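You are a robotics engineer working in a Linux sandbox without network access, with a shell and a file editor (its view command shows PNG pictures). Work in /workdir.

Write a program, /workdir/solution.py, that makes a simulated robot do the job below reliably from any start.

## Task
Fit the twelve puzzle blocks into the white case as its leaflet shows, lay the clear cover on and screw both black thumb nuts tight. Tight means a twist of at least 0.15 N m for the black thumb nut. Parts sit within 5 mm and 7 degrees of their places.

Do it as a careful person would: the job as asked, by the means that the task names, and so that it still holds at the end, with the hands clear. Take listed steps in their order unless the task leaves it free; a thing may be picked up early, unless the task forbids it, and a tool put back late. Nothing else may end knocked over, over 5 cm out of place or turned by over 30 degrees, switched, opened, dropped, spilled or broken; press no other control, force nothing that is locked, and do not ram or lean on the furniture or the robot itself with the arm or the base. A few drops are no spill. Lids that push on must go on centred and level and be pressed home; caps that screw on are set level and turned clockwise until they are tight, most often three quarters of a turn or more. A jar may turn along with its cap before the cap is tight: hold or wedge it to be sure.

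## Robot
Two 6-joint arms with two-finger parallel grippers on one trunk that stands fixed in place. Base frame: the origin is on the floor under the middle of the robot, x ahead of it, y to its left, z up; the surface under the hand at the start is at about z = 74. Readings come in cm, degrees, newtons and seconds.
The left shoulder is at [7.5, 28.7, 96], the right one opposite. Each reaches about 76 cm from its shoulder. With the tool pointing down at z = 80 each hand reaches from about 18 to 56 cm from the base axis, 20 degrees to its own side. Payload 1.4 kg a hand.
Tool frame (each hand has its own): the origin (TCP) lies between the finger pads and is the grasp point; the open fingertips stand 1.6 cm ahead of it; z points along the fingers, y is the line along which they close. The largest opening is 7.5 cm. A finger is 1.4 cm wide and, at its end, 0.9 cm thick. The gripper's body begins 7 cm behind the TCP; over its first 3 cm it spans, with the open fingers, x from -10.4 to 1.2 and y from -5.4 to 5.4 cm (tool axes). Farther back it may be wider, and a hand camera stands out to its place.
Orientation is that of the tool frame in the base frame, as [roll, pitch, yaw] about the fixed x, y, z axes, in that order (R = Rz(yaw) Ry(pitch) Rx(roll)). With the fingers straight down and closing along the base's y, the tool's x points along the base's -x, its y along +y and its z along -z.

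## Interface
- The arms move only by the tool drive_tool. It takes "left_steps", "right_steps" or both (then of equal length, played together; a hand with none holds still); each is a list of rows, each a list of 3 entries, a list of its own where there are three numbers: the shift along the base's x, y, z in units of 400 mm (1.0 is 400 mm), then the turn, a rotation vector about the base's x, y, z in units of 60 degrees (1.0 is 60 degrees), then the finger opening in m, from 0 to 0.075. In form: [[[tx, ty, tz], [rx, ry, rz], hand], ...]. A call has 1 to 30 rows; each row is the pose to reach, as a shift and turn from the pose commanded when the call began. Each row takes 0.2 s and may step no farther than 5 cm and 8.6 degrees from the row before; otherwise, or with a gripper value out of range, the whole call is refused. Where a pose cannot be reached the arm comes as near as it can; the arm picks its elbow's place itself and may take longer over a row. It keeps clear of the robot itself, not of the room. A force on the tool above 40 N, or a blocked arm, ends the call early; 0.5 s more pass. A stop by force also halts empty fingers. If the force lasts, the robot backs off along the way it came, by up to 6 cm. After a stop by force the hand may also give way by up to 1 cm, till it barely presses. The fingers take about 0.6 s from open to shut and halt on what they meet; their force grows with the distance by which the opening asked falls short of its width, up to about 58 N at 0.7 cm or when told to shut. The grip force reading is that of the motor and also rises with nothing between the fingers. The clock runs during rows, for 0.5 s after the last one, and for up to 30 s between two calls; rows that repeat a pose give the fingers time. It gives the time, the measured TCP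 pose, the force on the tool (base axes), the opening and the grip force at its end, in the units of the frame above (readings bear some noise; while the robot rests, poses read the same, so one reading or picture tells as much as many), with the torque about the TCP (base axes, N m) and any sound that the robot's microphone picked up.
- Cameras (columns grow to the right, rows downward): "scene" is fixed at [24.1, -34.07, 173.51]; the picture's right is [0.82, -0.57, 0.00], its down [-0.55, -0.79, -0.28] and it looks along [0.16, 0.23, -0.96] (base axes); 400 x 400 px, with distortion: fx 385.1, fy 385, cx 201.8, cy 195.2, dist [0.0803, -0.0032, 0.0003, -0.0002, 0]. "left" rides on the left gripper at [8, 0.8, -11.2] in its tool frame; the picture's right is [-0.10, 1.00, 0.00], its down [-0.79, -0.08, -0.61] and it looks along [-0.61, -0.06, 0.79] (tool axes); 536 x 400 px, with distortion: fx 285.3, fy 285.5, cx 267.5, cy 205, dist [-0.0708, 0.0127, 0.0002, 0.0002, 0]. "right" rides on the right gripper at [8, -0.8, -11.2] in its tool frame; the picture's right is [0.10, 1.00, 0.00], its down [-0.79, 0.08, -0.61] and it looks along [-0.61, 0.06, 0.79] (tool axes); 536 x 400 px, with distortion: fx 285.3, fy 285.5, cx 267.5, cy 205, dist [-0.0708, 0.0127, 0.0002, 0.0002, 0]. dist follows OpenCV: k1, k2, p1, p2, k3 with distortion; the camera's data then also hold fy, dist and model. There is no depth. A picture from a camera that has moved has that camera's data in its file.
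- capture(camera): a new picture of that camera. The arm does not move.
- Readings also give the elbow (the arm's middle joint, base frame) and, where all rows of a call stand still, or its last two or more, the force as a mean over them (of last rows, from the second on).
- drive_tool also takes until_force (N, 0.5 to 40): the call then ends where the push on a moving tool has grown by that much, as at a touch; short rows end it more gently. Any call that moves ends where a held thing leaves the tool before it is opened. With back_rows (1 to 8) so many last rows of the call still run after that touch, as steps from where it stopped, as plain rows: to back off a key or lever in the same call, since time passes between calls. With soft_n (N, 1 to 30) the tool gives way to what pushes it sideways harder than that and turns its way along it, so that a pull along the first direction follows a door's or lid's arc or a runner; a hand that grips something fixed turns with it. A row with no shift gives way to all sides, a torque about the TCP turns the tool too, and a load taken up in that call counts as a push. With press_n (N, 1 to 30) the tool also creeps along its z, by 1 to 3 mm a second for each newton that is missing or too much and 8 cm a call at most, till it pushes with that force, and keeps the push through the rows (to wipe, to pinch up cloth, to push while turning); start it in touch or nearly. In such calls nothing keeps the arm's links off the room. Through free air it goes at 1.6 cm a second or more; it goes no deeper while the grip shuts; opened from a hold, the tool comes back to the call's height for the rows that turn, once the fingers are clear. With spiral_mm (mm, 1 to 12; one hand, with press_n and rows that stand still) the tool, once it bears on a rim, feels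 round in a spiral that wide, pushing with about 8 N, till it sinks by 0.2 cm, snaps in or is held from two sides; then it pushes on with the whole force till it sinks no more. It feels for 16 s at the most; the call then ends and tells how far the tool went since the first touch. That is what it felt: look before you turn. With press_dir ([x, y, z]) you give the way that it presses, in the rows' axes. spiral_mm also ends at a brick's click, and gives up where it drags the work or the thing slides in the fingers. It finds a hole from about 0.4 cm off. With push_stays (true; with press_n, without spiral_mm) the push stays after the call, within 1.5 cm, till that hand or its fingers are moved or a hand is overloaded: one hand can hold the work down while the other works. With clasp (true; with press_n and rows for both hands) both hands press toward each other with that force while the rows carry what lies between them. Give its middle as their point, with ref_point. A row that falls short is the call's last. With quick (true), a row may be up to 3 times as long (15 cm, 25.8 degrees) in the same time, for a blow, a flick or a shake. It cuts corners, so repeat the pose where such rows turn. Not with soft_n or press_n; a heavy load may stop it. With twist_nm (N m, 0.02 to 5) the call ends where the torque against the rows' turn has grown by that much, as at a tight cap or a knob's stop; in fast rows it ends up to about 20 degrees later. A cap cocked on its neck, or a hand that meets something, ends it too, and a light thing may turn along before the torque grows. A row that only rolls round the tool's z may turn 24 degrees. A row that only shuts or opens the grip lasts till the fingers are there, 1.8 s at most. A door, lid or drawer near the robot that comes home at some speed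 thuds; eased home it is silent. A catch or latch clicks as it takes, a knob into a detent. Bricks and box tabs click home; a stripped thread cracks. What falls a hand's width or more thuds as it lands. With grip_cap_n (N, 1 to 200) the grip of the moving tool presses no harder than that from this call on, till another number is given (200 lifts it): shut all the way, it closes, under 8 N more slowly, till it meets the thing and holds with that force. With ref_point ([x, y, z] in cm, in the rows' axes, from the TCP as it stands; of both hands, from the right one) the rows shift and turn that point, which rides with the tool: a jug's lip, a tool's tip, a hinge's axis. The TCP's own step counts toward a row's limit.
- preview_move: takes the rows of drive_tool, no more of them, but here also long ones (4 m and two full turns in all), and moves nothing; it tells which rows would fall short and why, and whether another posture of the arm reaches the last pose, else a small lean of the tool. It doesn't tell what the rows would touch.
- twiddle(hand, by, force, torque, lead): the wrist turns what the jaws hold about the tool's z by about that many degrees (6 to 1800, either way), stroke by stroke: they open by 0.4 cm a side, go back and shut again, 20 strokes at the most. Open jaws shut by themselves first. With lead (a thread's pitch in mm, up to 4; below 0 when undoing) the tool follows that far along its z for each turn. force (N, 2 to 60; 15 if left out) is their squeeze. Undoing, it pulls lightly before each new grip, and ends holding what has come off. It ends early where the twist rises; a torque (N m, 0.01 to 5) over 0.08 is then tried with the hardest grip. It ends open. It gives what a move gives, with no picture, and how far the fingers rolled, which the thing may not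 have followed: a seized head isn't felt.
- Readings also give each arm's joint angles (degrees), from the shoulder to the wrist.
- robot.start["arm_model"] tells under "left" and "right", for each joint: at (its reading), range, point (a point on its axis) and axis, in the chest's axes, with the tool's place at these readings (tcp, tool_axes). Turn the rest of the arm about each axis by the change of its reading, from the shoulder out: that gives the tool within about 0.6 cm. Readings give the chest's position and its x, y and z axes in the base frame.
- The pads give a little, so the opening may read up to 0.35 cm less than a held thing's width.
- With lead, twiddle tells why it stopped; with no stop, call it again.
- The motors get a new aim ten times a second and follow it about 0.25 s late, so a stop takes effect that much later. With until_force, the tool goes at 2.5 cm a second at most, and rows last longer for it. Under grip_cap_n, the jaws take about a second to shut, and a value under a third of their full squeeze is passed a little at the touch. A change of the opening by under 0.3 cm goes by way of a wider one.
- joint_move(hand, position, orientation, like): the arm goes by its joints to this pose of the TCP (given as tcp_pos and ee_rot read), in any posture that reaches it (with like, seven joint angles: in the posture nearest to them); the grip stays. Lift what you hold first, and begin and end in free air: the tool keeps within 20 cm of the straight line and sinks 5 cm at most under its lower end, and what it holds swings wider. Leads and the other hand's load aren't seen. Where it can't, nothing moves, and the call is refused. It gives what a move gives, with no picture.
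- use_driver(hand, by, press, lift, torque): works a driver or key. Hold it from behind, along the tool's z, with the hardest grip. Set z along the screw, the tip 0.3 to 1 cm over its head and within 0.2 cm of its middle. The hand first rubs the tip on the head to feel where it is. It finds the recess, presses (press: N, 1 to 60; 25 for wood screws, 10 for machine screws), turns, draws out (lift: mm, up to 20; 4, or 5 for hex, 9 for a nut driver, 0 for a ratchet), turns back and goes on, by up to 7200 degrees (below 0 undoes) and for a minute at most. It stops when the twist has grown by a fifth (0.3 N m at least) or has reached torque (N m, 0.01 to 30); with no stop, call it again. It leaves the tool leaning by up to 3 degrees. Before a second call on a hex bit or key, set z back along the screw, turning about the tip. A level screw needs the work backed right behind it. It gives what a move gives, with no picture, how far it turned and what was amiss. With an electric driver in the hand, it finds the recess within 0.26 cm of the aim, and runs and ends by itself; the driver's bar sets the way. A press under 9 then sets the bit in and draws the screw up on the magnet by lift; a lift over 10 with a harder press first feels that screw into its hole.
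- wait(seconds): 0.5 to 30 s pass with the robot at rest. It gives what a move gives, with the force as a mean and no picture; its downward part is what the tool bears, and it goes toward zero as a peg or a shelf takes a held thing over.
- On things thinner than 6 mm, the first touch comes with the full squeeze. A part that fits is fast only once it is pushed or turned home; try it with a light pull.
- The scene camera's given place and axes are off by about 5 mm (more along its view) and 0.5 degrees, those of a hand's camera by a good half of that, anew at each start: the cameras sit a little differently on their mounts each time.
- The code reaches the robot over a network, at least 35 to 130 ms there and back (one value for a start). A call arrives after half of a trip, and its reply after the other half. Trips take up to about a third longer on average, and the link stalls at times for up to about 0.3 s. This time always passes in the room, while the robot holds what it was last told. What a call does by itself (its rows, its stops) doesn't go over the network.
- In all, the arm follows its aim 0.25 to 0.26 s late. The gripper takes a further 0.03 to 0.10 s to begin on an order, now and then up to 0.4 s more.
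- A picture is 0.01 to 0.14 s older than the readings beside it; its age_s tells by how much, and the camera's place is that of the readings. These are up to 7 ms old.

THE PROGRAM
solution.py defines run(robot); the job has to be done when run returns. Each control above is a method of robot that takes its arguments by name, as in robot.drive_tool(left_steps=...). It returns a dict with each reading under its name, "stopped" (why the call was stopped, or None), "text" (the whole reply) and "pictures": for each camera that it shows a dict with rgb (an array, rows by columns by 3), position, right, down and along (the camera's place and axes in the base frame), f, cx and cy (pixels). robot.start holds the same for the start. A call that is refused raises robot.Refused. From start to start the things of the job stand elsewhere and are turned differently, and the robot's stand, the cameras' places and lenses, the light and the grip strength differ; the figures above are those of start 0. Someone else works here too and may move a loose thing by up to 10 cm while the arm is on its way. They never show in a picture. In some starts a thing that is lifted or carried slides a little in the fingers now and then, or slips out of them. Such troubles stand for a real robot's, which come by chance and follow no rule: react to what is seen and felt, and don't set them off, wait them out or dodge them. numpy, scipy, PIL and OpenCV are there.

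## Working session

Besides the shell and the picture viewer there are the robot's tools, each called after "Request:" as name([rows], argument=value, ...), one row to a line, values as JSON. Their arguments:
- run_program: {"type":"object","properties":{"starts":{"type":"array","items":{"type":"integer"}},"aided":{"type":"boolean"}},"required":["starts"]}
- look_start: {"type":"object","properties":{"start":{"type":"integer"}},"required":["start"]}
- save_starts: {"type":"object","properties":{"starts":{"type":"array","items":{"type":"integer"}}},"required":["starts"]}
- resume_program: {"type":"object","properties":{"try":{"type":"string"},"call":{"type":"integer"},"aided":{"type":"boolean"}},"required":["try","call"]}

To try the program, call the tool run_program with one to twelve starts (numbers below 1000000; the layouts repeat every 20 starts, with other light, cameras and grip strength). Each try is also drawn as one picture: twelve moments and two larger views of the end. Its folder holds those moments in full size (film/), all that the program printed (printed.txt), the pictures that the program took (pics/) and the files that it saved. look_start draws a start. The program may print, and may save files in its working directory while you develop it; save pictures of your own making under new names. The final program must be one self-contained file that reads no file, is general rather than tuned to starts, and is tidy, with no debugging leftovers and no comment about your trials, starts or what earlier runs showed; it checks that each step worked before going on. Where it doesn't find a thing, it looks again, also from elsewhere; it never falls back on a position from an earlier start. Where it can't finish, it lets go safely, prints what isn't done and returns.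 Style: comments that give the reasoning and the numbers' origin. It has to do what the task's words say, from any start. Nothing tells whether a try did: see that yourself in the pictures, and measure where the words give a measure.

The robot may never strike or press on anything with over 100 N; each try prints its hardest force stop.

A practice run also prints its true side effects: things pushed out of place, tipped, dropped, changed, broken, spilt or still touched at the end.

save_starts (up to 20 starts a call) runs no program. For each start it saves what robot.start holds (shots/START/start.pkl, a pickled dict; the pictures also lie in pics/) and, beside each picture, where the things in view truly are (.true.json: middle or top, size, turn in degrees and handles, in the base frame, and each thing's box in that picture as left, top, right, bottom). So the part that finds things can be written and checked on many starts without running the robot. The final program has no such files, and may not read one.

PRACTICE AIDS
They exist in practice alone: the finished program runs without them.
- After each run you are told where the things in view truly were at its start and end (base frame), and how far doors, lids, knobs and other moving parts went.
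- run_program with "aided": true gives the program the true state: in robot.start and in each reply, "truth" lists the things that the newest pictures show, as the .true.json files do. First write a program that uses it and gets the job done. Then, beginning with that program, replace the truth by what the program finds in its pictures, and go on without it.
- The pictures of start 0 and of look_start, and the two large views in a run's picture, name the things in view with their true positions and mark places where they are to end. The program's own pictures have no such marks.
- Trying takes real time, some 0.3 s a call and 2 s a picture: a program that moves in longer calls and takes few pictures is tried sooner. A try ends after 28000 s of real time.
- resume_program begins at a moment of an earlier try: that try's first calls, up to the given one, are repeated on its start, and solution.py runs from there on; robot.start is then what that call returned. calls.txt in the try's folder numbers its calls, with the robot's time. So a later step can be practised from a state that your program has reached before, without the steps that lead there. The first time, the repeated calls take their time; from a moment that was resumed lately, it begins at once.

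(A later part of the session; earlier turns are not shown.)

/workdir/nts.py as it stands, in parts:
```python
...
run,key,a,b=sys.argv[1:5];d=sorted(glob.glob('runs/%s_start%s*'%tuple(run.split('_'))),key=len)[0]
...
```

View /workdir/v/a.png

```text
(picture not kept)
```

```bash
cd /workdir && cat s/g_job.py
```

```text
# --------------------------------------------------------------------------- looking and handling

# First looks of the left arm (x, y, z, yaw, tilt, opening); the right one mirrors them. They are
# high and near enough to clear the leaflet and the rack wherever those stand, and they vary all
# joints, which shows up the errors of each.
FIRST_LOOKS = [(24, 22, 97, 0, 0, 7.5), (26, 6, 97, -15, 0, 1.5), (39, 2, 94, 50, 0, 7.5),
               (41, 22, 95, 10, 0, 1.5), (38, 19, 93, -85, 12, 7.5), (41, 10, 91, -10, 18, 4.0)]
FINGERTIPS = np.array([[0, -1.5, TIP], [0, 1.5, TIP]])


class Worker:
    """The skills that do not depend on what is being built. One arm works while the other waits."""

    def __init__(self, robot):
        self.arms = [Arm(robot, 'left'), Arm(robot, 'right')]
        self.world = World(self.arms)
        self.case, self.things = self.world.case, self.world.things
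        self.active = self.grasp = self.attempt = None
        self.failed = []        # (thing, arm, grasp) that led to trouble
        self.pokes = collections.defaultdict(list)              # by block: the ways that were tried
        self.sides = itertools.cycle((0, 30, -30, 15, -15))     # so that no search repeats the last

    @property
    def load(self):
        return next((thing for thing in self.things.values() if thing.holder), None)

    def travel(self, arm, goal, opening=None):
        """Goes to a tool pose through free air, drawing up and back as far as need be."""
        if self.active is not arm:
            self.park()
        self.active, arm.lead = arm, USUAL_LEAD
        opening = arm.aimed_opening if opening is None else opening
        path = Obstacles(self.world, arm).route(arm, goal, max(opening, arm.opening), self.load)
        if path is None:
            raise Trouble('there is no free way for the %s arm' % arm.side)
        arm.follow(path, opening)

    def park(self):
        if self.active:
            self.travel(self.active, parking(self.active, self.world.bench))
        self.active = None

    def look(self, arm):
        view = arm.picture()
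        view.hide_hand()
        self.world.observe(view)
        return view

    def survey(self):
        """Finds the errors of the arms and cameras, and what lies where."""
        views, turn = [], next(self.sides) / 3
        for arm in self.arms:
            arm.slide(parking(arm, None), 3)
        for arm, side in zip(self.arms, (1, -1)):
            own = []
            for x, y, z, yaw, tilt, opening in FIRST_LOOKS:
                arm.swing(tool_at(x, side * y, z, side * (yaw + turn), tilt), opening)
                own.append(arm.picture())
            arm.swing(parking(arm, None))
            arm.adapt_to(own)
            views.append(own)
        views = [view for pair in zip(*views) for view in pair]
        self.world.take_survey(views)
        if self.case.local is None:
            raise Exhausted('the case was not found')
        self.world.leaflet, self.world.bench = find_bench(views, self.case.local)
        for arm in self.arms:
            arm.swing(parking(arm, self.world.bench))
        return True

    def find(self, thing):
        """Looks over the bench, from where the thing was last, till it is found."""
        spots = apply(self.world.bench, grid((7, -8, -24), (29, -29, 14, -14, 0), [0]).reshape(-1, 3))
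        spots = [spot for spot in spots if self.world.within_bench(spot)]
        if thing.local is not None:
            last = thing.local[:3, 3]
            spots = [last] * 3 + sorted(spots, key=lambda spot: np.linalg.norm(spot - last))
        for n, spot in enumerate(2 * spots):
            # What three looks have not shown where it was may well have toppled there.
            gone = n == 3 and not thing.sure and thing.local is not None
            if thing.fallen or gone and thing is not self.case:
                self.examine(thing)
            if thing.sure:
                return
            self.look_at(spot, next(self.sides))
        if not thing.sure:
            raise Exhausted('the %s was not found' % thing.name)

    def examine(self, thing):
        """Finds out how a thing lies that may have fallen. That takes pictures from several sides."""
        sights = []
        for side in next(self.sides) / 3 + np.array([0, 45, -45]):
            view = self.look_at(thing.local[:3, 3], side)
            sights += [Fit(self.world, view).sight_of(thing)] if view else []
        found = self.world.search_fallen(thing, sights)
        thing.sure, thing.fallen = found is not None, False
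        if thing.sure:
            thing.in_case = self.world.near_case(found[:3, 3], 0)
            flat = lean(found) < 8 and found[2, 3] < TABLE + 0.35
            self.world.reset(thing, level(*found[:2, 3], TABLE, heading(found)) if flat else found,
                             0.15, 3, flat)

    def look_at(self, spot, side):
        """Takes a picture, from about that side, with a spot just clear of the shut fingers."""
        shape, leaflet = self.world.fixtures()[0]
        turns = sorted((0, 15, -15, 30, -30, 50, -50), key=lambda turn: abs(turn - side))
        for arm in sorted(self.arms, key=lambda arm: np.linalg.norm(spot - SHOULDERS[arm.side])):
            obstacles = Obstacles(self.world, arm)
            azimuth = bearing(spot - SHOULDERS[arm.side])
            for away, turn, tilt in itertools.product((25, 33), turns, (5, 18, 30)):
                R = tool_at(0, 0, 0, azimuth + turn, tilt)[:3, :3]
                eye = spot - away * R @ ry(-20) @ UP
                tool = pose(R, eye - R @ arm.mount[:3, 3])
                hidden = cast([(shape, shifted(leaflet, -eye))], (spot - eye)[None])[0][0] < 1
                if not hidden and strain(arm, tool, 14) < 2 \
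                        and obstacles.clearance(arm, arm.joints_for(tool), tool, 0) > 1.9:
                    self.travel(arm, tool, 0.3)
                    return self.look(arm)
        return None

    def line_up(self, arm, target, points, within, check):
        """Lands till some points on the tool are near enough to where they would be at target()."""
        for attempt in range(5):
            arm.land(target())
            self.look(arm)
            check()
            note('lined', 10 * (arm.pose - target())[:3, 3], 'miss %.2f' % (10 * arm.miss(target(), points())))
            if arm.miss(target(), points()) < within * 1.25 ** attempt:
                return
        raise Trouble('the %s hand could not be lined up' % arm.side)

    def come_down_on(self, arm, thing, hold, depth, opening):
        """Brings the tool to a pose in a thing's frame at which the fingers go that deep down it."""
        def above(height):
            return shifted(thing.local @ hold, height * UP)

        def check():
            if not thing.sure or distance(thing.local, planned) > 1 \
                    or angle_between(thing.local, planned) > 10 and not thing.shape.is_round:
                raise Trouble('the %s is not where it was' % thing.name)

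        planned = thing.local
        self.travel(arm, above(depth + 3.7), opening)
        self.look(arm)
        check()
        self.line_up(arm, lambda: above(depth + 0.7), lambda: FINGERTIPS, 0.14, check)
        arm.lower(above(0))
        note('down', 10 * (arm.pose - above(0))[:3, 3])

    def drag(self, arm, thing, tool, way):
        hold = inverse(thing.local) @ tool
        self.come_down_on(arm, thing, hold, 0.7, 0)
        arm.lower(shifted(thing.local @ hold, way), 0.3)
        note('dragged', 10 * (arm.pose - shifted(thing.local @ hold, way))[:3, 3], arm.force)
        self.world.let_fall(thing, shifted(thing.local, way))
        arm.slide(shifted(arm.pose, 4 * UP), 0.7)
        self.look(arm)

    def pick(self, arm, thing, grasp):
        self.grasp, self.attempt = grasp, (thing, arm, grasp)
        self.come_down_on(arm, thing, grasp.tool, grasp.depth, grasp.opening)
        goal = thing.local @ grasp.tool
        # Friction now and then leaves the hand up to 5 mm high, which is most of its bite.
        if (arm.pose - goal)[2, 3] > 0.2:
            arm.lead = arm.lead - np.r_[min((arm.pose - goal)[2, 3], 0.5) * UP, 0, 0, 0]
            arm.lower(goal)
            note('lower', 10 * (arm.pose - goal)[:3, 3])
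        if (arm.pose - goal)[2, 3] > 0.5:
            thing.fallen = True
            raise Trouble('the fingers did not get down round the %s' % thing.name)
        lying = inverse(arm.pose) @ thing.local
        arm.grip(0)
        note('gripped %.2f' % arm.opening)
        if not grasp.holds(arm.opening):
            thing.fallen = True
            raise Trouble('the %s was not gripped' % thing.name)
        # The pads centre the thing between them and square it up.
        local = pose(grasp.tool[:3, :3].T, lying[:3, 3])
        local[1, 3] = inverse(grasp.tool)[1, 3]
        thing.holder, rise = arm, 2.8 + 1.5 * thing.in_case
        thing.in_case = False
        self.world.reset(thing, local, 0.08, 1, flat=False)
        arm.slide(shifted(arm.pose, rise * UP), 0.7)
        self.look(arm)

    def let_go(self, arm, askew=False):
        """Opens no more than it takes, so the fingers touch no neighbour, and rises."""
        arm.grip(min(self.grasp.release, arm.opening + 0.8))
        if askew:
            arm.slide(drawn_back(arm.pose), 0.4)
        arm.slide(shifted(arm.pose, 3.8 * UP), 0.7)
        self.look(arm)

    def set_down(self, arm, thing, spot):
        def above(height):
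            return shifted(leaving(thing, spot), height * UP)

        self.travel(arm, above(2.5))
        self.look(arm)
        arm.land(above(1))
        arm.lower(above(-0.05))
        left, thing.holder = thing.pose, None
        if lean(left) > 15:
            self.world.let_fall(thing, left)
        else:
            self.world.reset(thing, level(*left[:2, 3], TABLE, heading(left)), 0.2, 2)
        self.let_go(arm, thing.fallen)

    def fetch(self, thing, goals):
        """Picks a thing up in a way that suits one of its goals in the case; gives arm and goal."""
        for _ in range(7):
            self.find(self.case)
            self.find(thing)
            if thing.toppled:
                self.right(thing)
                continue
            move = Planner(self.world, thing, self.failed).next_move(
                [self.case.local @ goal for goal in goals])
            if move is None:
                self.bring_within_reach(thing)
                continue
            arm, grasp, target, final = move
            goal = inverse(self.case.local) @ target
            note('MOVE', thing.name, arm.side, 'w %.1f yaw %d tilt %d' % (grasp.width, grasp.yaw, grasp.tilt), None if final else target[:2, 3])
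            self.pick(arm, thing, grasp)
            if final:
                return arm, goal
            self.set_down(arm, thing, target)
        raise Exhausted('the %s could not be brought into a hold that suits its place' % thing.name)

    def right(self, block):
        """Turns a toppled block a quarter turn toward upright."""
        planner = Planner(self.world, block, self.failed)
        hold = planner.any_hold(block.local)
        note('RIGHT', block.name, round(lean(block.local)), hold and (hold[0].side, hold[1].tilt))
        if hold is None:
            return self.bring_within_reach(block)
        arm, grasp = hold
        self.pick(arm, block, grasp)
        return self.set_down(arm, block, planner.resting_place(arm))

    def bring_within_reach(self, wanted):
        """Drags a thing that cannot be gripped where it lies, or else clears what is in the way."""
        move = Planner(self.world, wanted).any_drag()
        if move:
            note('MOVE', wanted.name, move[0].side, 'w 0 yaw %d tilt %d' % (bearing(-move[2]), round(180 - lean(move[1]))), 'drag', move[2])
            return self.drag(move[0], wanted, *move[1:])
        others = [thing for thing in self.world.known() if thing not in (wanted, self.case)
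                  and not thing.in_case and distance(thing.local, wanted.local) < 25]
        others.sort(key=lambda thing: distance(thing.local, wanted.local))
        # It may take more than one; the nearest of the fewest that would do goes first.
        for gone in [[thing] for thing in others] + [others[:n] for n in range(2, len(others) + 1)]:
            freed = Planner(self.world, wanted, without=gone)
            if freed.any_hold(wanted.local) or freed.any_drag():
                for thing in gone:
                    planner = Planner(self.world, thing, self.failed)
                    hold = planner.any_hold(thing.local)
                    if hold:
                        arm, grasp = hold
                        note('MOVE', thing.name, arm.side, 'w %.1f yaw %d tilt %d' % (grasp.width, grasp.yaw, grasp.tilt), 'aside')
                        self.pick(arm, thing, grasp)
                        return self.set_down(arm, thing, planner.resting_place(arm, wanted))
        wanted.fallen = True
        raise Trouble('the %s is out of reach' % wanted.name)

    def poke(self, block, start, way):
        """Pushes a block with the shut fingertips: from a point in the case's frame, by a shift in it.

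        False if there is no room for that, or if it has been tried often enough.
        """
        def tool(hold, shift):
            return self.case.local @ shifted(hold, start + shift)

        # The fingers push with their flat front or with a side; their back is sloped.
        holds = {(turn, tilt): pose(R, -R @ [0, 0, TIP]) for turn in (180, 90, -90) for tilt in (0, 12, 22)
                 for R in [tool_at(0, 0, 0, bearing(way) + turn, tilt)[:3, :3]]}
        tried = self.pokes[block]

        def guess(arm, angles):
            return (angles[1] / 12) ** 2 + 2 * tried.count((arm, angles))

        def cost(arm, angles):
            first, last = tool(holds[angles], 0), tool(holds[angles], way * [1, 1, 0])
            room = min(Obstacles(self.world, arm, without).clearance(arm, backward(arm.side, T), T, 0)
                       for without, T in (([], first), ([block], last)))
            return guess(arm, angles) + strain(arm, first) if room > 0.1 else np.inf

        _, best = cheapest(list(itertools.product(self.arms, holds)), guess, cost)
        if best is None or len(tried) == 4:
            return False
        tried.append(best)
        arm, hold = best[0], holds[best[1]]
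        note('POKE', arm.side, start, way)
        self.travel(arm, tool(hold, 3.5 * UP), 0)
        self.look(arm)
        self.line_up(arm, lambda: tool(hold, 1.5 * UP), lambda: FINGERTIPS / 3, 0.1, lambda: None)
        arm.lower(tool(hold, 0))
        arm.lower(tool(hold, way), 0.1)
        # Friction leaves the hand a millimetre or two short.
        for _ in range(3 if way[:2].any() else 0):
            short = (tool(hold, way) - arm.pose)[:3, 3] @ self.case.local[:3, :3] @ unit(way)
            note('short %.2f' % (10 * short))
            if short < 0.04:
                break
            arm.lead = arm.lead + np.r_[self.case.local[:3, :3] @ unit(way) * 0.8 * short, 0, 0, 0]
            arm.lower(tool(hold, way), 0.1)
        arm.lower(tool(hold, 0.3 * UP))
        arm.slide(shifted(arm.pose, 3.5 * UP), 0.7)
        self.look(arm)
        return True

    def recover(self):
        """After trouble, gets back to empty hands in free air."""
        arm, thing = self.active, self.load
        if arm is None:
            return
        if thing and not self.grasp.holds(arm.opening):
            self.world.let_fall(thing, thing.pose)
        if not self.load and arm.aimed_opening < arm.opening - 0.3:
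            arm.grip(arm.opening + 0.8)
        if arm.pose[2, 3] < TABLE + 6:
            arm.slide(shifted(arm.pose, 3.5 * UP), 0.7)
        self.look(arm)
        if self.load:
            self.set_down(arm, thing, Planner(self.world, thing).resting_place(arm))
            # Edges hardly show a shift along a long thing, so it is looked at afresh.
            thing.fallen = True

    def withdraw(self):
        """Ends with empty hands, drawn back. What has no better place is let down where it is."""
        for _ in range(3):
            try:
                self.recover()
                self.park()
                return
            except Trouble as trouble:
                print('Withdrawing is held up, as %s.' % trouble)
            arm, thing = self.active, self.load
            if thing:
                with contextlib.suppress(Trouble):
                    on_bench = shifted(arm.pose, (TABLE - thing.pose[2, 3]) * UP)
                    arm.follow(arm.line_to(on_bench, 0.4), until_force=10)
                thing.local, thing.holder = thing.pose, None
            with contextlib.suppress(Trouble):
                arm.grip(arm.opening + 1)
                arm.slide(shifted(arm.pose, 4 * UP), 0.7)
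```

```bash
cd /workdir && cat s/h_job.py
```

```text
# ------------------------------------------------------------------------------------- the job

# A nut slips 6 mm onto its stud and then takes six turns of 1 mm. Once it bears on the cover, the
# twist grows by about 0.01 N m a degree, and a stop on twist comes up to 10 degrees late.
NUT_START = STUD_TOP - 0.6
TWIST = 0.25


class Job(Worker):
    def tool_for(self, thing, goal, height=0.0):
        """Where the tool has to be to hold a thing that high over a place in the case."""
        return shifted(self.case.local @ goal @ inverse(thing.local), height * UP)

    def in_case_frame(self, thing):
        return inverse(self.case.local) @ thing.pose

    def off_goal(self, thing, goals):
        """How far a thing's corners are from the nearest of its goals: (sideways, upward) at most."""
        shape, T = COVER_PLATE if thing.shape is COVER else thing.shape, self.in_case_frame(thing)
        if shape.is_round:
            goals = [level(*goal[:3, 3], heading(T)) for goal in goals]
        return min((np.linalg.norm(offsets[:, :2], axis=1).max(), offsets[:, 2].max()) for goal in goals
                   for offsets in [apply(T, shape.corners) - apply(goal, shape.corners)])

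    def put_in(self, thing, goals, rim, points, slack):
        """Fetches a thing and lowers it to one of its goals, as far as the fingers may go.

        It can first touch something at rim above the goal. Its points are what has to line up.
        """
        def check():
            if not (thing.sure and self.case.sure):
                raise Trouble('the %s or the case was lost from sight' % thing.name)

        arm, goal = self.fetch(thing, goals)
        for _ in range(2):
            self.travel(arm, self.tool_for(thing, goal, rim + 2))
            self.look(arm)
            check()
            self.line_up(arm, lambda: self.tool_for(thing, goal, rim + 0.35),
                         lambda: apply(thing.local, points), 0.07, check)
            lowest = Obstacles(self.world, arm).lowest(arm, self.tool_for(thing, goal), self.grasp.release)
            if lowest > rim - 0.4:
                raise Trouble('the %s has slid too far in the fingers' % thing.name)
            arm.lower(self.tool_for(thing, goal, lowest - 0.1 * (lowest == 0)))
            for shake in 0.2, 0.35, 0:
                self.look(arm)
                note('in hand', thing.name, 'lowest %.1f' % (10 * lowest), self.twist_off(thing, goal), 'F', arm.force)
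                if self.off_goal(thing, [goal])[1] < lowest + slack:
                    self.world.put_in_case(thing, goal[2, 3], 0.15, 2)
                    self.let_go(arm)
                    note('PLACED', thing.name, thing.sure, self.twist_off(thing, goal))
                    return
                if not shake or lean(self.in_case_frame(thing)) > 8:
                    break
                arm.shake(shake)
            arm.slide(shifted(arm.pose, (rim + 1.5 - lowest) * UP), 0.7)
            self.look(arm)
        raise Trouble('the %s did not go in' % thing.name)

    def persist(self, step):
        """Repeats a step till it reports that nothing is left to do, putting up with some trouble."""
        tries, troubled = 20, False
        while tries > 0:
            try:
                if troubled:
                    self.recover()
                troubled = False
                if step():
                    return
                tries -= 1
            except Trouble as trouble:
                print('Held up, as %s.' % trouble)
                note('TROUBLE', trouble)
                self.failed += [self.attempt] if self.attempt else []
                self.attempt, troubled, tries = None, True, tries - trouble.weight
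        raise Trouble('a step kept failing')

    # ---- the blocks

    def bulges(self, block):
        """Where a block in the case stands out of its cells: (how far, its place, the way out)."""
        home = min(places_for(block.shape), key=lambda goal: self.off_goal(block, [goal]))
        T, found = self.in_case_frame(block), []
        for point, normal in block.shape.sides:
            there, normal = apply(home, point), home[:3, :3] @ normal
            found.append(((apply(T, point) - there) @ normal, there, normal))
        return sorted(found, key=lambda bulge: -bulge[0])

    def fit_block(self, block):
        """One step toward having a block in its place. True if it already is."""
        goals = places_for(block.shape)
        self.find(block)
        aside, proud = self.off_goal(block, goals)
        if aside < 1.3 and proud < 0.25 and lean(block.local) < 30:
            if not block.flat:
                self.world.put_in_case(block, FLOOR, 0.07, 1, flat=True)
            # The next block's lead-in pushes aside what is up to 2 mm in its way.
            for bulge, there, out in self.bulges(block):
                # The fingers stay over the wall's top, unless that would tip a single row of cells.
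                height = 1.1 if np.ptp(block.shape.cells @ out[:2]) > 1 else 0.5
                # The fingertips begin 8 mm off the block; they are about 1 cm through.
                if bulge > 0.19 and self.poke(block, there + (bulge + 1.3) * out + height * UP,
                                              -(bulge + 0.78) * out):
                    return False
            if aside < 0.45:
                return True
        elif aside < 0.6 and proud < 1.2:
            T = self.in_case_frame(block)
            tops = apply(T, np.c_[block.shape.cells, np.full(5, BLOCK_HEIGHT)])
            if self.poke(block, tops[tops[:, 2].argmax()] + 0.6 * UP, -(proud + 1.8) * UP):
                return False
        self.put_in(block, goals, BLOCK_HEIGHT, block.shape.corners, 0.35)
        return False

    def fit_blocks(self, blocks):
        """One step toward having the last block in as well. The others may have been pushed aside."""
        self.find(blocks[-1])
        # If it has fallen into the case, it hides others and has to be seen to first.
        return all(map(self.fit_block, blocks[::-1] if blocks[-1].in_case else blocks))

    # ---- the cover

    def lay_cover(self):
        cover, goals = self.world.cover, [level(0, 0, BOSS, yaw) for yaw in (0, 180)]
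        self.find(cover)
        aside, proud = self.off_goal(cover, goals)
        if aside < 0.5 and proud < 0.6:
            return True
        self.put_in(cover, goals, STUD_TOP - BOSS, np.array([[STUD_X, 0, 0], [-STUD_X, 0, 0]]), 0.5)
        return False

    # ---- the nuts

    def nut_on(self, stud):
        return next((nut for nut in self.world.nuts if nut.sure and nut.in_case
                     and np.linalg.norm(self.in_case_frame(nut)[:2, 3] - [stud, 0]) < 0.3), None)

    def screw_nut(self, stud):
        for nut in self.world.nuts:
            self.find(nut)
        nut = self.nut_on(stud)
        if nut:
            return self.tighten(nut, stud)
        nut = min((nut for nut in self.world.nuts if nut is not self.nut_on(-stud)),
                  key=lambda nut: nut.local[0, 3])
        self.put_in(nut, [level(stud, 0, NUT_START, yaw) for yaw in range(0, 360, 30)],
                    STUD_TOP - NUT_START, np.zeros((1, 3)), 0.3)
        return False

    def tighten(self, nut, stud):
        """Turns a nut clockwise, stroke by stroke, till two in a row are stopped by its twist."""
        arm, self.grasp, yaws = Planner(self.world, nut, self.failed).strokes()
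        self.attempt = nut, arm, self.grasp

        def tool(yaw, hold, down=0.0):
            return level(*nut.local[:3, 3] - down * UP, yaw) @ hold

        def arc(yaws, hold, down=0.0):
            return [arm.joints_for(tool(yaw, hold, down)) for yaw in yaws]

        hold, lift, stopped, stops = self.grasp.tool, 0.0, False, 0
        note('TURN', arm.side, yaws[0], yaws[-1], self.grasp.tilt)
        self.travel(arm, tool(yaws[0], hold, -4.5), self.grasp.opening)
        self.look(arm)
        self.line_up(arm, lambda: tool(yaws[0], hold, -1.6), lambda: FINGERTIPS, 0.14, lambda: None)
        arm.lower(tool(yaws[0], hold))
        for stroke in range(5000 // int(yaws[0] - yaws[-1]) + 4):
            self.look(arm)
            if self.nut_on(stud) is not nut:
                raise Trouble('the %s is not on its stud' % nut.name)
            height = self.in_case_frame(nut)[2, 3] - BOSS - PLATE
            if stops == 2:
                arm.slide(shifted(arm.pose, 4.5 * UP), 0.7)
                if height > 0.2:
                    raise Trouble('the %s has jammed above the cover' % nut.name)
                return True
            arm.grip(0)
            if not self.grasp.holds(arm.opening):
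                raise Trouble('the %s was not gripped' % nut.name)
            # After pressing down, friction leaves the hand low, so it aims higher by as much. With
            # 3 mm lost the fingertips may drag on the cover, which feels just like a tight nut.
            low = (tool(yaws[0], hold) - arm.pose)[2, 3]
            lift = np.clip(lift + 0.7 * low, 0, 1)
            # The case is loose and would turn along at 0.2 N m. Aiming 2 cm too low presses it on
            # the bench with 11 N, and it then stands 0.4 N m. The first stroke only finds the thread.
            down = 2.0 if stroke else 0.5
            held = inverse(level(*nut.local[:3, 3], yaws[0])) @ arm.pose
            held = pose(hold[:3, :3], held[:3, 3])
            arm.follow([arm.joints_for(tool(yaws[0], held, down * k / 3)) for k in (1, 2, 3)])
            turn = np.arange(yaws[0], yaws[0] - 60, -3)[1:] if stopped else yaws[1:]
            stopped = arm.turn(arc(turn, held, down), TWIST + 0.05 * stopped)
            stops = stops + (low < 0.3) if stopped else 0
            reached = yaws[0] + wrap(heading(arm.pose @ inverse(held)) - yaws[0] + 90) - 90
            note('stroke', stroke, 'height %.2f' % (10 * height), 'turned %.0f' % (yaws[0] - reached), stopped, 'low %.1f lift %.1f' % (10 * low, 10 * lift), 'M', arm.moment, 'F', arm.force)
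            arm.follow(arc([reached], held))
            arm.grip(self.grasp.opening)
            self.world.disturb(self.case, 0.1, 1.5)
            self.world.screwed(nut, (yaws[0] - reached) / 3600)
            arm.follow(arc([yaw for yaw in yaws[::-1] if yaw > reached] or yaws[:1], hold, -lift))
        raise Trouble('the %s does not get tight' % nut.name)

    def take_stock(self):
        for thing in self.things.values():
            self.find(thing)
        return True

    def steps(self):
        """(what it does, the step) in the order of the leaflet."""
        yield 'find the case', self.survey
        yield 'find all the parts', self.take_stock
        blocks = [self.things[letter] for letter in ORDER]
        for n, block in enumerate(blocks, 1):
            yield 'fit the ' + block.name, functools.partial(self.fit_blocks, blocks[:n])
        yield 'lay the cover on', self.lay_cover
        for stud, which in (STUD_X, 'first'), (-STUD_X, 'second'):
            yield 'screw the %s nut tight' % which, functools.partial(self.screw_nut, stud)


def run(robot):
    job = Job(robot)
    left = list(job.steps())
    try:
        while left:
            job.persist(left[0][1])
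            left.pop(0)
            dump()
    except Trouble as trouble:
        print('Giving up, as %s. Not done: %s.' % (trouble, '; '.join(what for what, _ in left)))
    finally:
        job.withdraw()
```

```bash
cd /workdir && sed -n 255,385p runs/035_start136/calls.txt | awk '{printf "%s:%s:%s ", $1,$2,substr($4,1,3)}'; python3 - <<'E'
import cv2,glob,os,numpy as np
d='runs/035_start136'
fs=sorted(glob.glob(d+'/pics/*.png'),key=lambda f:int(os.path.basename(f).split('_')[0]))
fs=[f for f in fs if 262<=int(os.path.basename(f).split('_')[0])<=312]
print([os.path.basename(f) for f in fs])
ims=[]
for f in fs[:16]:
    im=cv2.imread(f)[::-1,::-1][150:400,130:400]
    im=cv2.resize(im,None,fx=1.45,fy=1.45,interpolation=cv2.INTER_CUBIC)
    cv2.putText(im,os.path.basename(f)[:5],(3,13),0,.5,(0,255,255),1);ims.append(im)
while len(ims)%4: ims.append(ims[0]*0)
cv2.imwrite('v/a.png',np.vstack([np.hstack(ims[i:i+4]) for i in range(0,len(ims),4)]))
E
```

```text
255:501.4:dri 256:503.5:dri 257:505.5:dri 258:505.6:cap 259:510.9:dri 260:511.0:cap 261:514.2:dri 262:514.2:cap 263:517.4:dri 264:517.4:cap 265:520.5:dri 266:520.6:cap 267:523.4:dri 268:526.4:dri 269:528.3:dri 270:530.3:dri 271:530.3:cap 272:534.4:dri 273:534.5:cap 274:537.6:dri 275:537.7:cap 276:540.8:dri 277:540.8:cap 278:543.5:dri 279:545.0:dri 280:546.5:dri 281:546.6:cap 282:553.5:dri 283:553.6:cap 284:556.9:dri 285:557.0:cap 286:560.3:dri 287:560.3:cap 288:563.6:dri 289:563.6:cap 290:566.3:dri 291:566.4:cap 292:567.9:dri 293:569.9:dri 294:569.9:cap 295:575.5:dri 296:581.0:dri 297:581.1:cap 298:584.3:dri 299:584.3:cap 300:587.5:dri 301:587.6:cap 302:590.4:dri 303:593.4:dri 304:594.5:dri 305:596.5:dri 306:598.5:dri 307:598.5:cap 308:604.5:dri 309:610.0:dri 310:610.1:cap 311:613.3:dri 312:613.3:cap 313:616.5:dri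 314:616.5:cap 315:619.3:dri 316:622.1:dri 317:624.0:dri 318:626.0:dri 319:626.0:cap 320:632.0:dri 321:637.1:dri 322:637.2:cap 323:640.5:dri 324:640.5:cap 325:643.4:dri 326:646.3:dri 327:648.3:dri 328:649.7:dri 329:651.6:dri 330:653.6:dri 331:653.6:cap 332:657.1:dri 333:657.2:cap 334:660.4:dri 335:660.4:cap 336:663.8:dri 337:663.8:cap 338:666.6:dri 339:669.5:dri 340:670.7:dri 341:671.7:dri 342:673.6:dri 343:675.6:dri 344:675.6:cap 345:678.8:dri 346:678.8:cap 347:681.8:dri 348:681.8:cap 349:686.4:dri 350:686.5:cap 351:711.5:cap 352:714.1:dri 353:714.2:cap 354:717.5:dri 355:717.6:cap 356:722.2:dri 357:722.2:cap 358:747.7:cap 359:751.6:dri 360:751.6:cap 361:755.2:dri 362:755.2:cap 363:759.9:dri 364:759.9:cap 365:787.9:cap 366:791.0:dri 367:791.1:cap 368:794.1:dri 369:794.1:cap 370:798.9:dri 371:798.9:cap 372:829.0:cap 373:832.9:dri 374:832.9:cap 375:836.6:dri 376:836.6:cap 377:842.0:dri 378:842.0:cap 379:872.1:cap 380:876.5:dri 381:876.6:cap 382:879.7:dri 383:879.7:cap 384:884.4:dri 385:884.4:cap ['262_left.png', '265_left.png', '268_left.png', '271_right.png', '273_right.png', '275_right.png', '282_right.png', '284_right.png', '286_right.png', '288_right.png', '295_right.png', '297_right.png', '299_right.png', '301_right.png', '303_right.png', '309_right.png', '311_right.png']
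```

View /workdir/v/a.png

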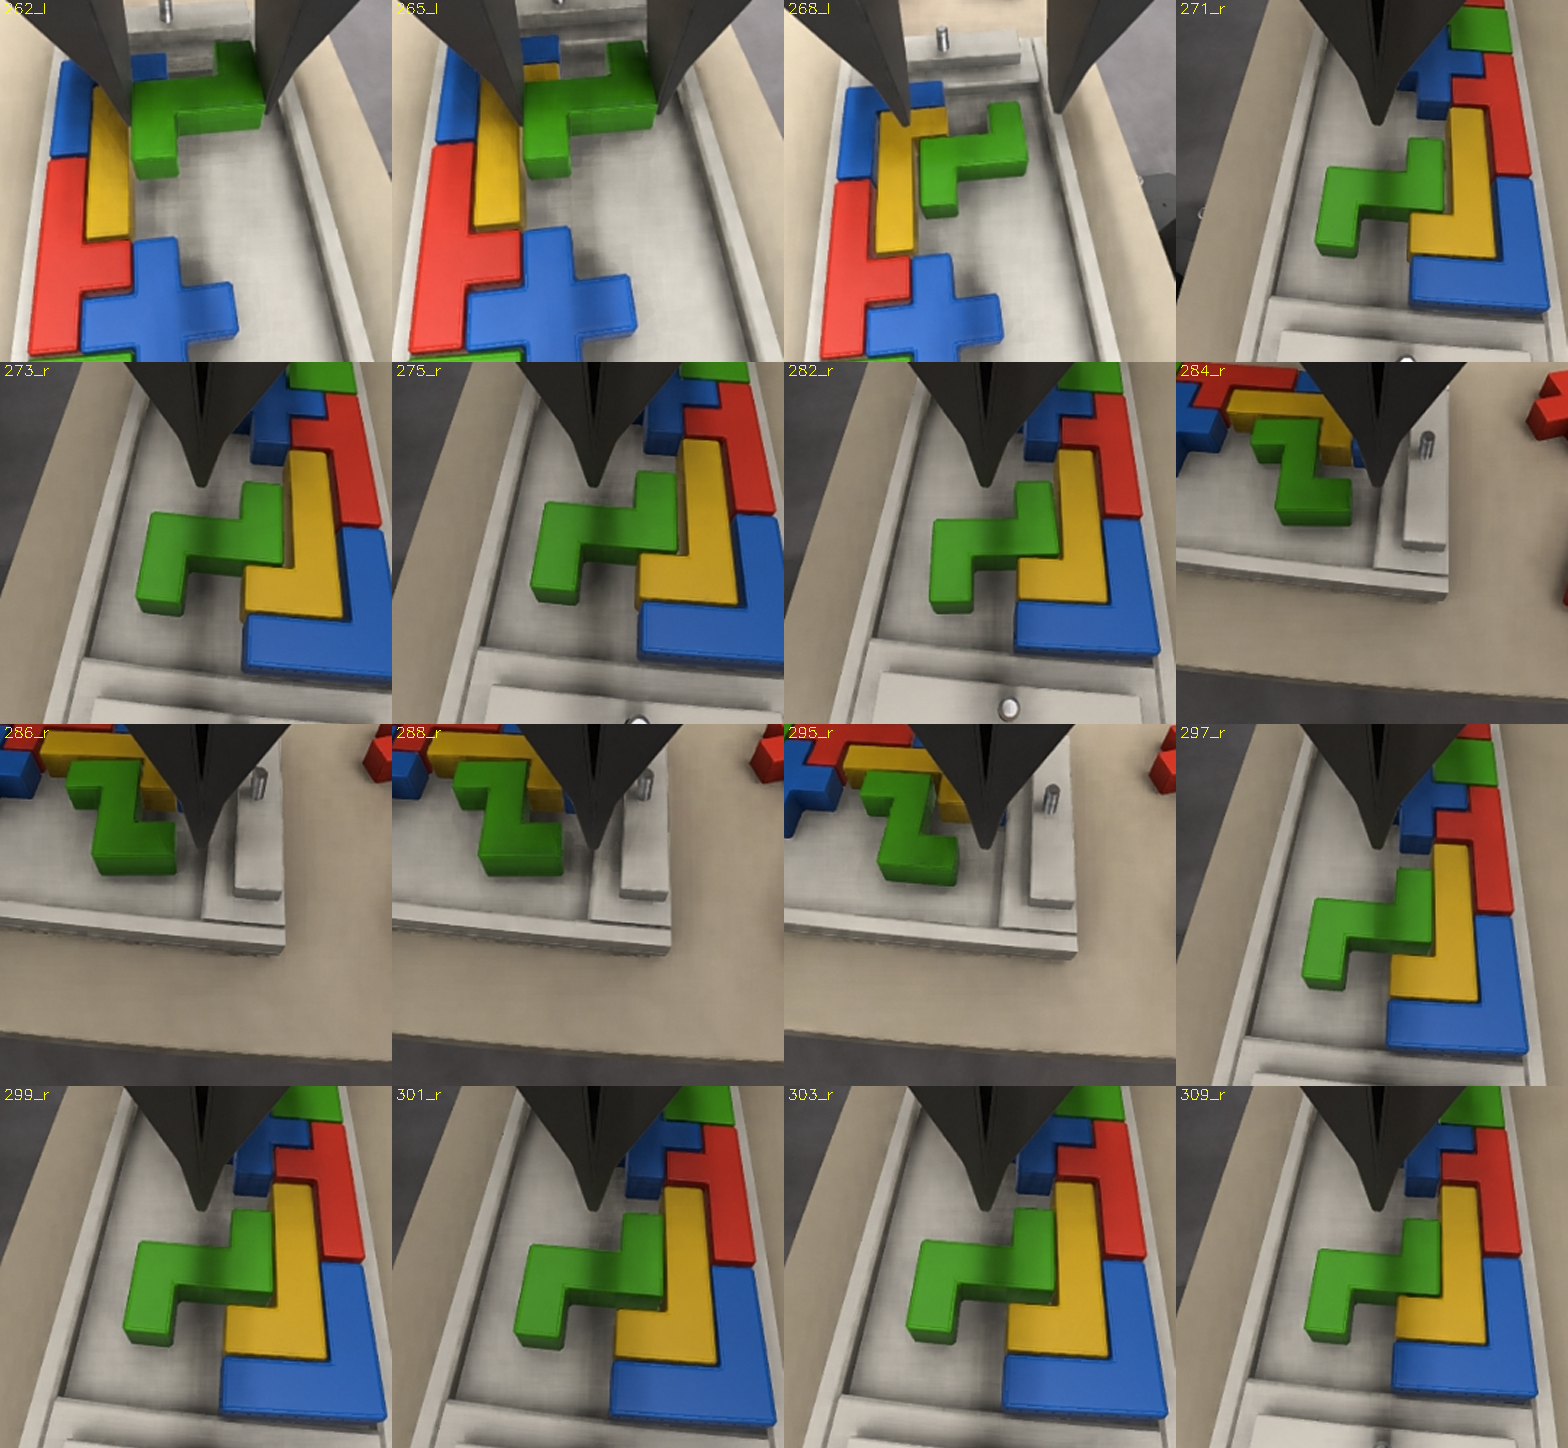

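```bash
cd /workdir && python3 - <<'E'
import cv2,glob,os,numpy as np
d='runs/035_start136'
fs=sorted(glob.glob(d+'/pics/*.png'),key=lambda f:int(os.path.basename(f).split('_')[0]))
calls=[l.split() for l in open(d+'/calls.txt')];caps=[float(c[1]) for c in calls if c[3]=='capture']
fs=[f for f in fs if not os.path.basename(f).startswith('000')]
want=[563.6,566.4,569.9,581.1,587.6,598.5,610.1,616.5,626.0,637.2,640.5,653.6,657.2,663.8,675.6,681.8]
ims=[]
for t,f in zip(caps,fs):
    if not any(abs(t-w)<.06 for w in want): continue
    im=cv2.imread(f)[::-1,::-1][150:400,130:400]
    im=cv2.resize(im,None,fx=1.45,fy=1.45,interpolation=cv2.INTER_CUBIC)
    cv2.putText(im,os.path.basename(f)[:5]+' %.0f'%t,(3,13),0,.5,(0,255,255),1);ims.append(im)
while len(ims)%4: ims.append(ims[0]*0)
cv2.imwrite('v/a.png',np.vstack([np.hstack(ims[i:i+4]) for i in range(0,len(ims),4)]))
E
grep -n "sides" s/b_shapes.py; sed -n '/^def block_shape/,/^def /p' s/b_shapes.py; cat nts.py; cat dev.py; cat x/full.py
```

```text
100:        self.sides = [(np.r_[cell * CELL + (CELL / 2 - 0.05) * out, 0], np.r_[out, 0])
115:        self.stances += self.stances_on_sides()
120:    def stances_on_sides(self):
"""nt.py RUN KEY FROM_PIC TO_PIC: compact notes"""
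import sys,re,glob
run,key,a,b=sys.argv[1:5];d=sorted(glob.glob('runs/%s_start%s*'%tuple(run.split('_'))),key=len)[0]
out=''
for l in open(d+'/notes.txt'):
    m=re.match(r' *[\d.]+ #(\d+) p(\d+) (.*)',l)
    if not m or not int(a)<=int(m[2])<=int(b): continue
    t=m[3]
    if t.startswith('look'): out+=' %s%s[%s]'%(m[2],t.split()[2],' '.join(x for x in t.split()[4:] if any(x.startswith(k) for k in key.split(',')) or '*' in x))
    elif t.startswith('lined'): out+=' ~'+t.split()[-1]
    elif not t.startswith('STOPPED'): out+='\n#%s %s'%(m[1],re.sub(r'\s+',' ',t)[:110])
print(out)
# ---- development wrapper (not part of the final program)
import pickle, time, traceback, copy, sys
np.set_printoptions(precision=2, suppress=True, linewidth=200)
DEV = dict(log=[], pics=0, t0=time.time(), job=None, lines=[], time=0, truth=None)
def note(*a):
    DEV['lines'].append('%6.1f #%d p%d ' % (DEV['time'], DEV.get('calls', 0), DEV['pics']) + ' '.join(str(x) for x in a))
class Spy:
    def __init__(s, robot):
        s.r = robot; s.start = robot.start; s.Refused = robot.Refused
    def __getattr__(s, name):
        def call(**kw):
            o = getattr(s.r, name)(**kw)
            DEV['calls'] = DEV.get('calls', 0) + 1
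            DEV['time'] = o.get('time', DEV['time'])
            if name == 'capture': DEV['pics'] += 1
            if o.get('truth'): DEV['truth'] = o['truth']
            e = {k: v for k, v in o.items() if k != 'pictures'}
            if o.get('pictures'): e['pictures'] = {c: {k: v for k, v in p.items() if k != 'rgb'} for c, p in o['pictures'].items()}
            DEV['log'].append(dict(kind='call', n=DEV['calls'], pic=DEV['pics'], name=name, kw=kw, o=e))
            if o.get('stopped'): note('STOPPED', name, o['stopped'])
            return o
        return call
def snapshot(w):
    return dict(P=w.P.astype(np.float32), leaflet=w.leaflet, bench=w.bench,
                arms=[{k: copy.deepcopy(v) for k, v in vars(a).items() if k != 'robot'} for a in w.arms],
                things={n: dict({k: copy.deepcopy(v) for k, v in vars(t).items() if k not in ('shape', 'holder', 'seen_in', 'grasp')}, holder=t.holder and t.holder.side) for n, t in w.things.items()})
_vinit = View.__init__
def vinit(s, picture, arm):
    _vinit(s, picture, arm); s.n = DEV['pics']
View.__init__ = vinit
_commit = Fit.commit
def commit(s):
    DEV['txt'] = ' '.join('%s%s%d/%d' % (t.name[:2], '*' if t in s.fresh else ':', a * 100, n) for t, (a, n) in getattr(s, 'support', {}).items())
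    _commit(s)
Fit.commit = commit
_observe = World.observe
def observe(w, view, *a, **k):
    before = snapshot(w); t = time.process_time(); r = _observe(w, view, *a, **k)
    DEV['log'].append(dict(kind='look', n=view.n, side=view.arm.side, q=view.q, opening=view.opening, args=(a, k), before=before, after=dict(snapshot(w), P=None)))
    note('look', view.n, view.arm.side[0], a or k or '', '%.1fs' % (time.process_time() - t), DEV['txt'])
    return r
World.observe = observe
def dump():
    pickle.dump(DEV['log'], open('log.pkl', 'wb')); open('notes.txt', 'w').write('\n'.join(DEV['lines']) + '\n')
def wrapped(body):
    def run(robot):
        try: body(Spy(robot))
        except Exception: note(traceback.format_exc()); print(traceback.format_exc()[-900:])
        finally: dump(); print('sim %.0f real %.0f cpu %.0f pics %d' % (DEV['time'], time.time() - DEV['t0'], time.process_time(), DEV['pics']))
    return run
def twist_off(self, thing, goal):
    twist = gap(goal, inverse(self.case.local) @ thing.pose)
    return np.r_[10 * twist[:3], np.degrees(twist[3:])]
Job.twist_off = twist_off
run = wrapped(run)
```

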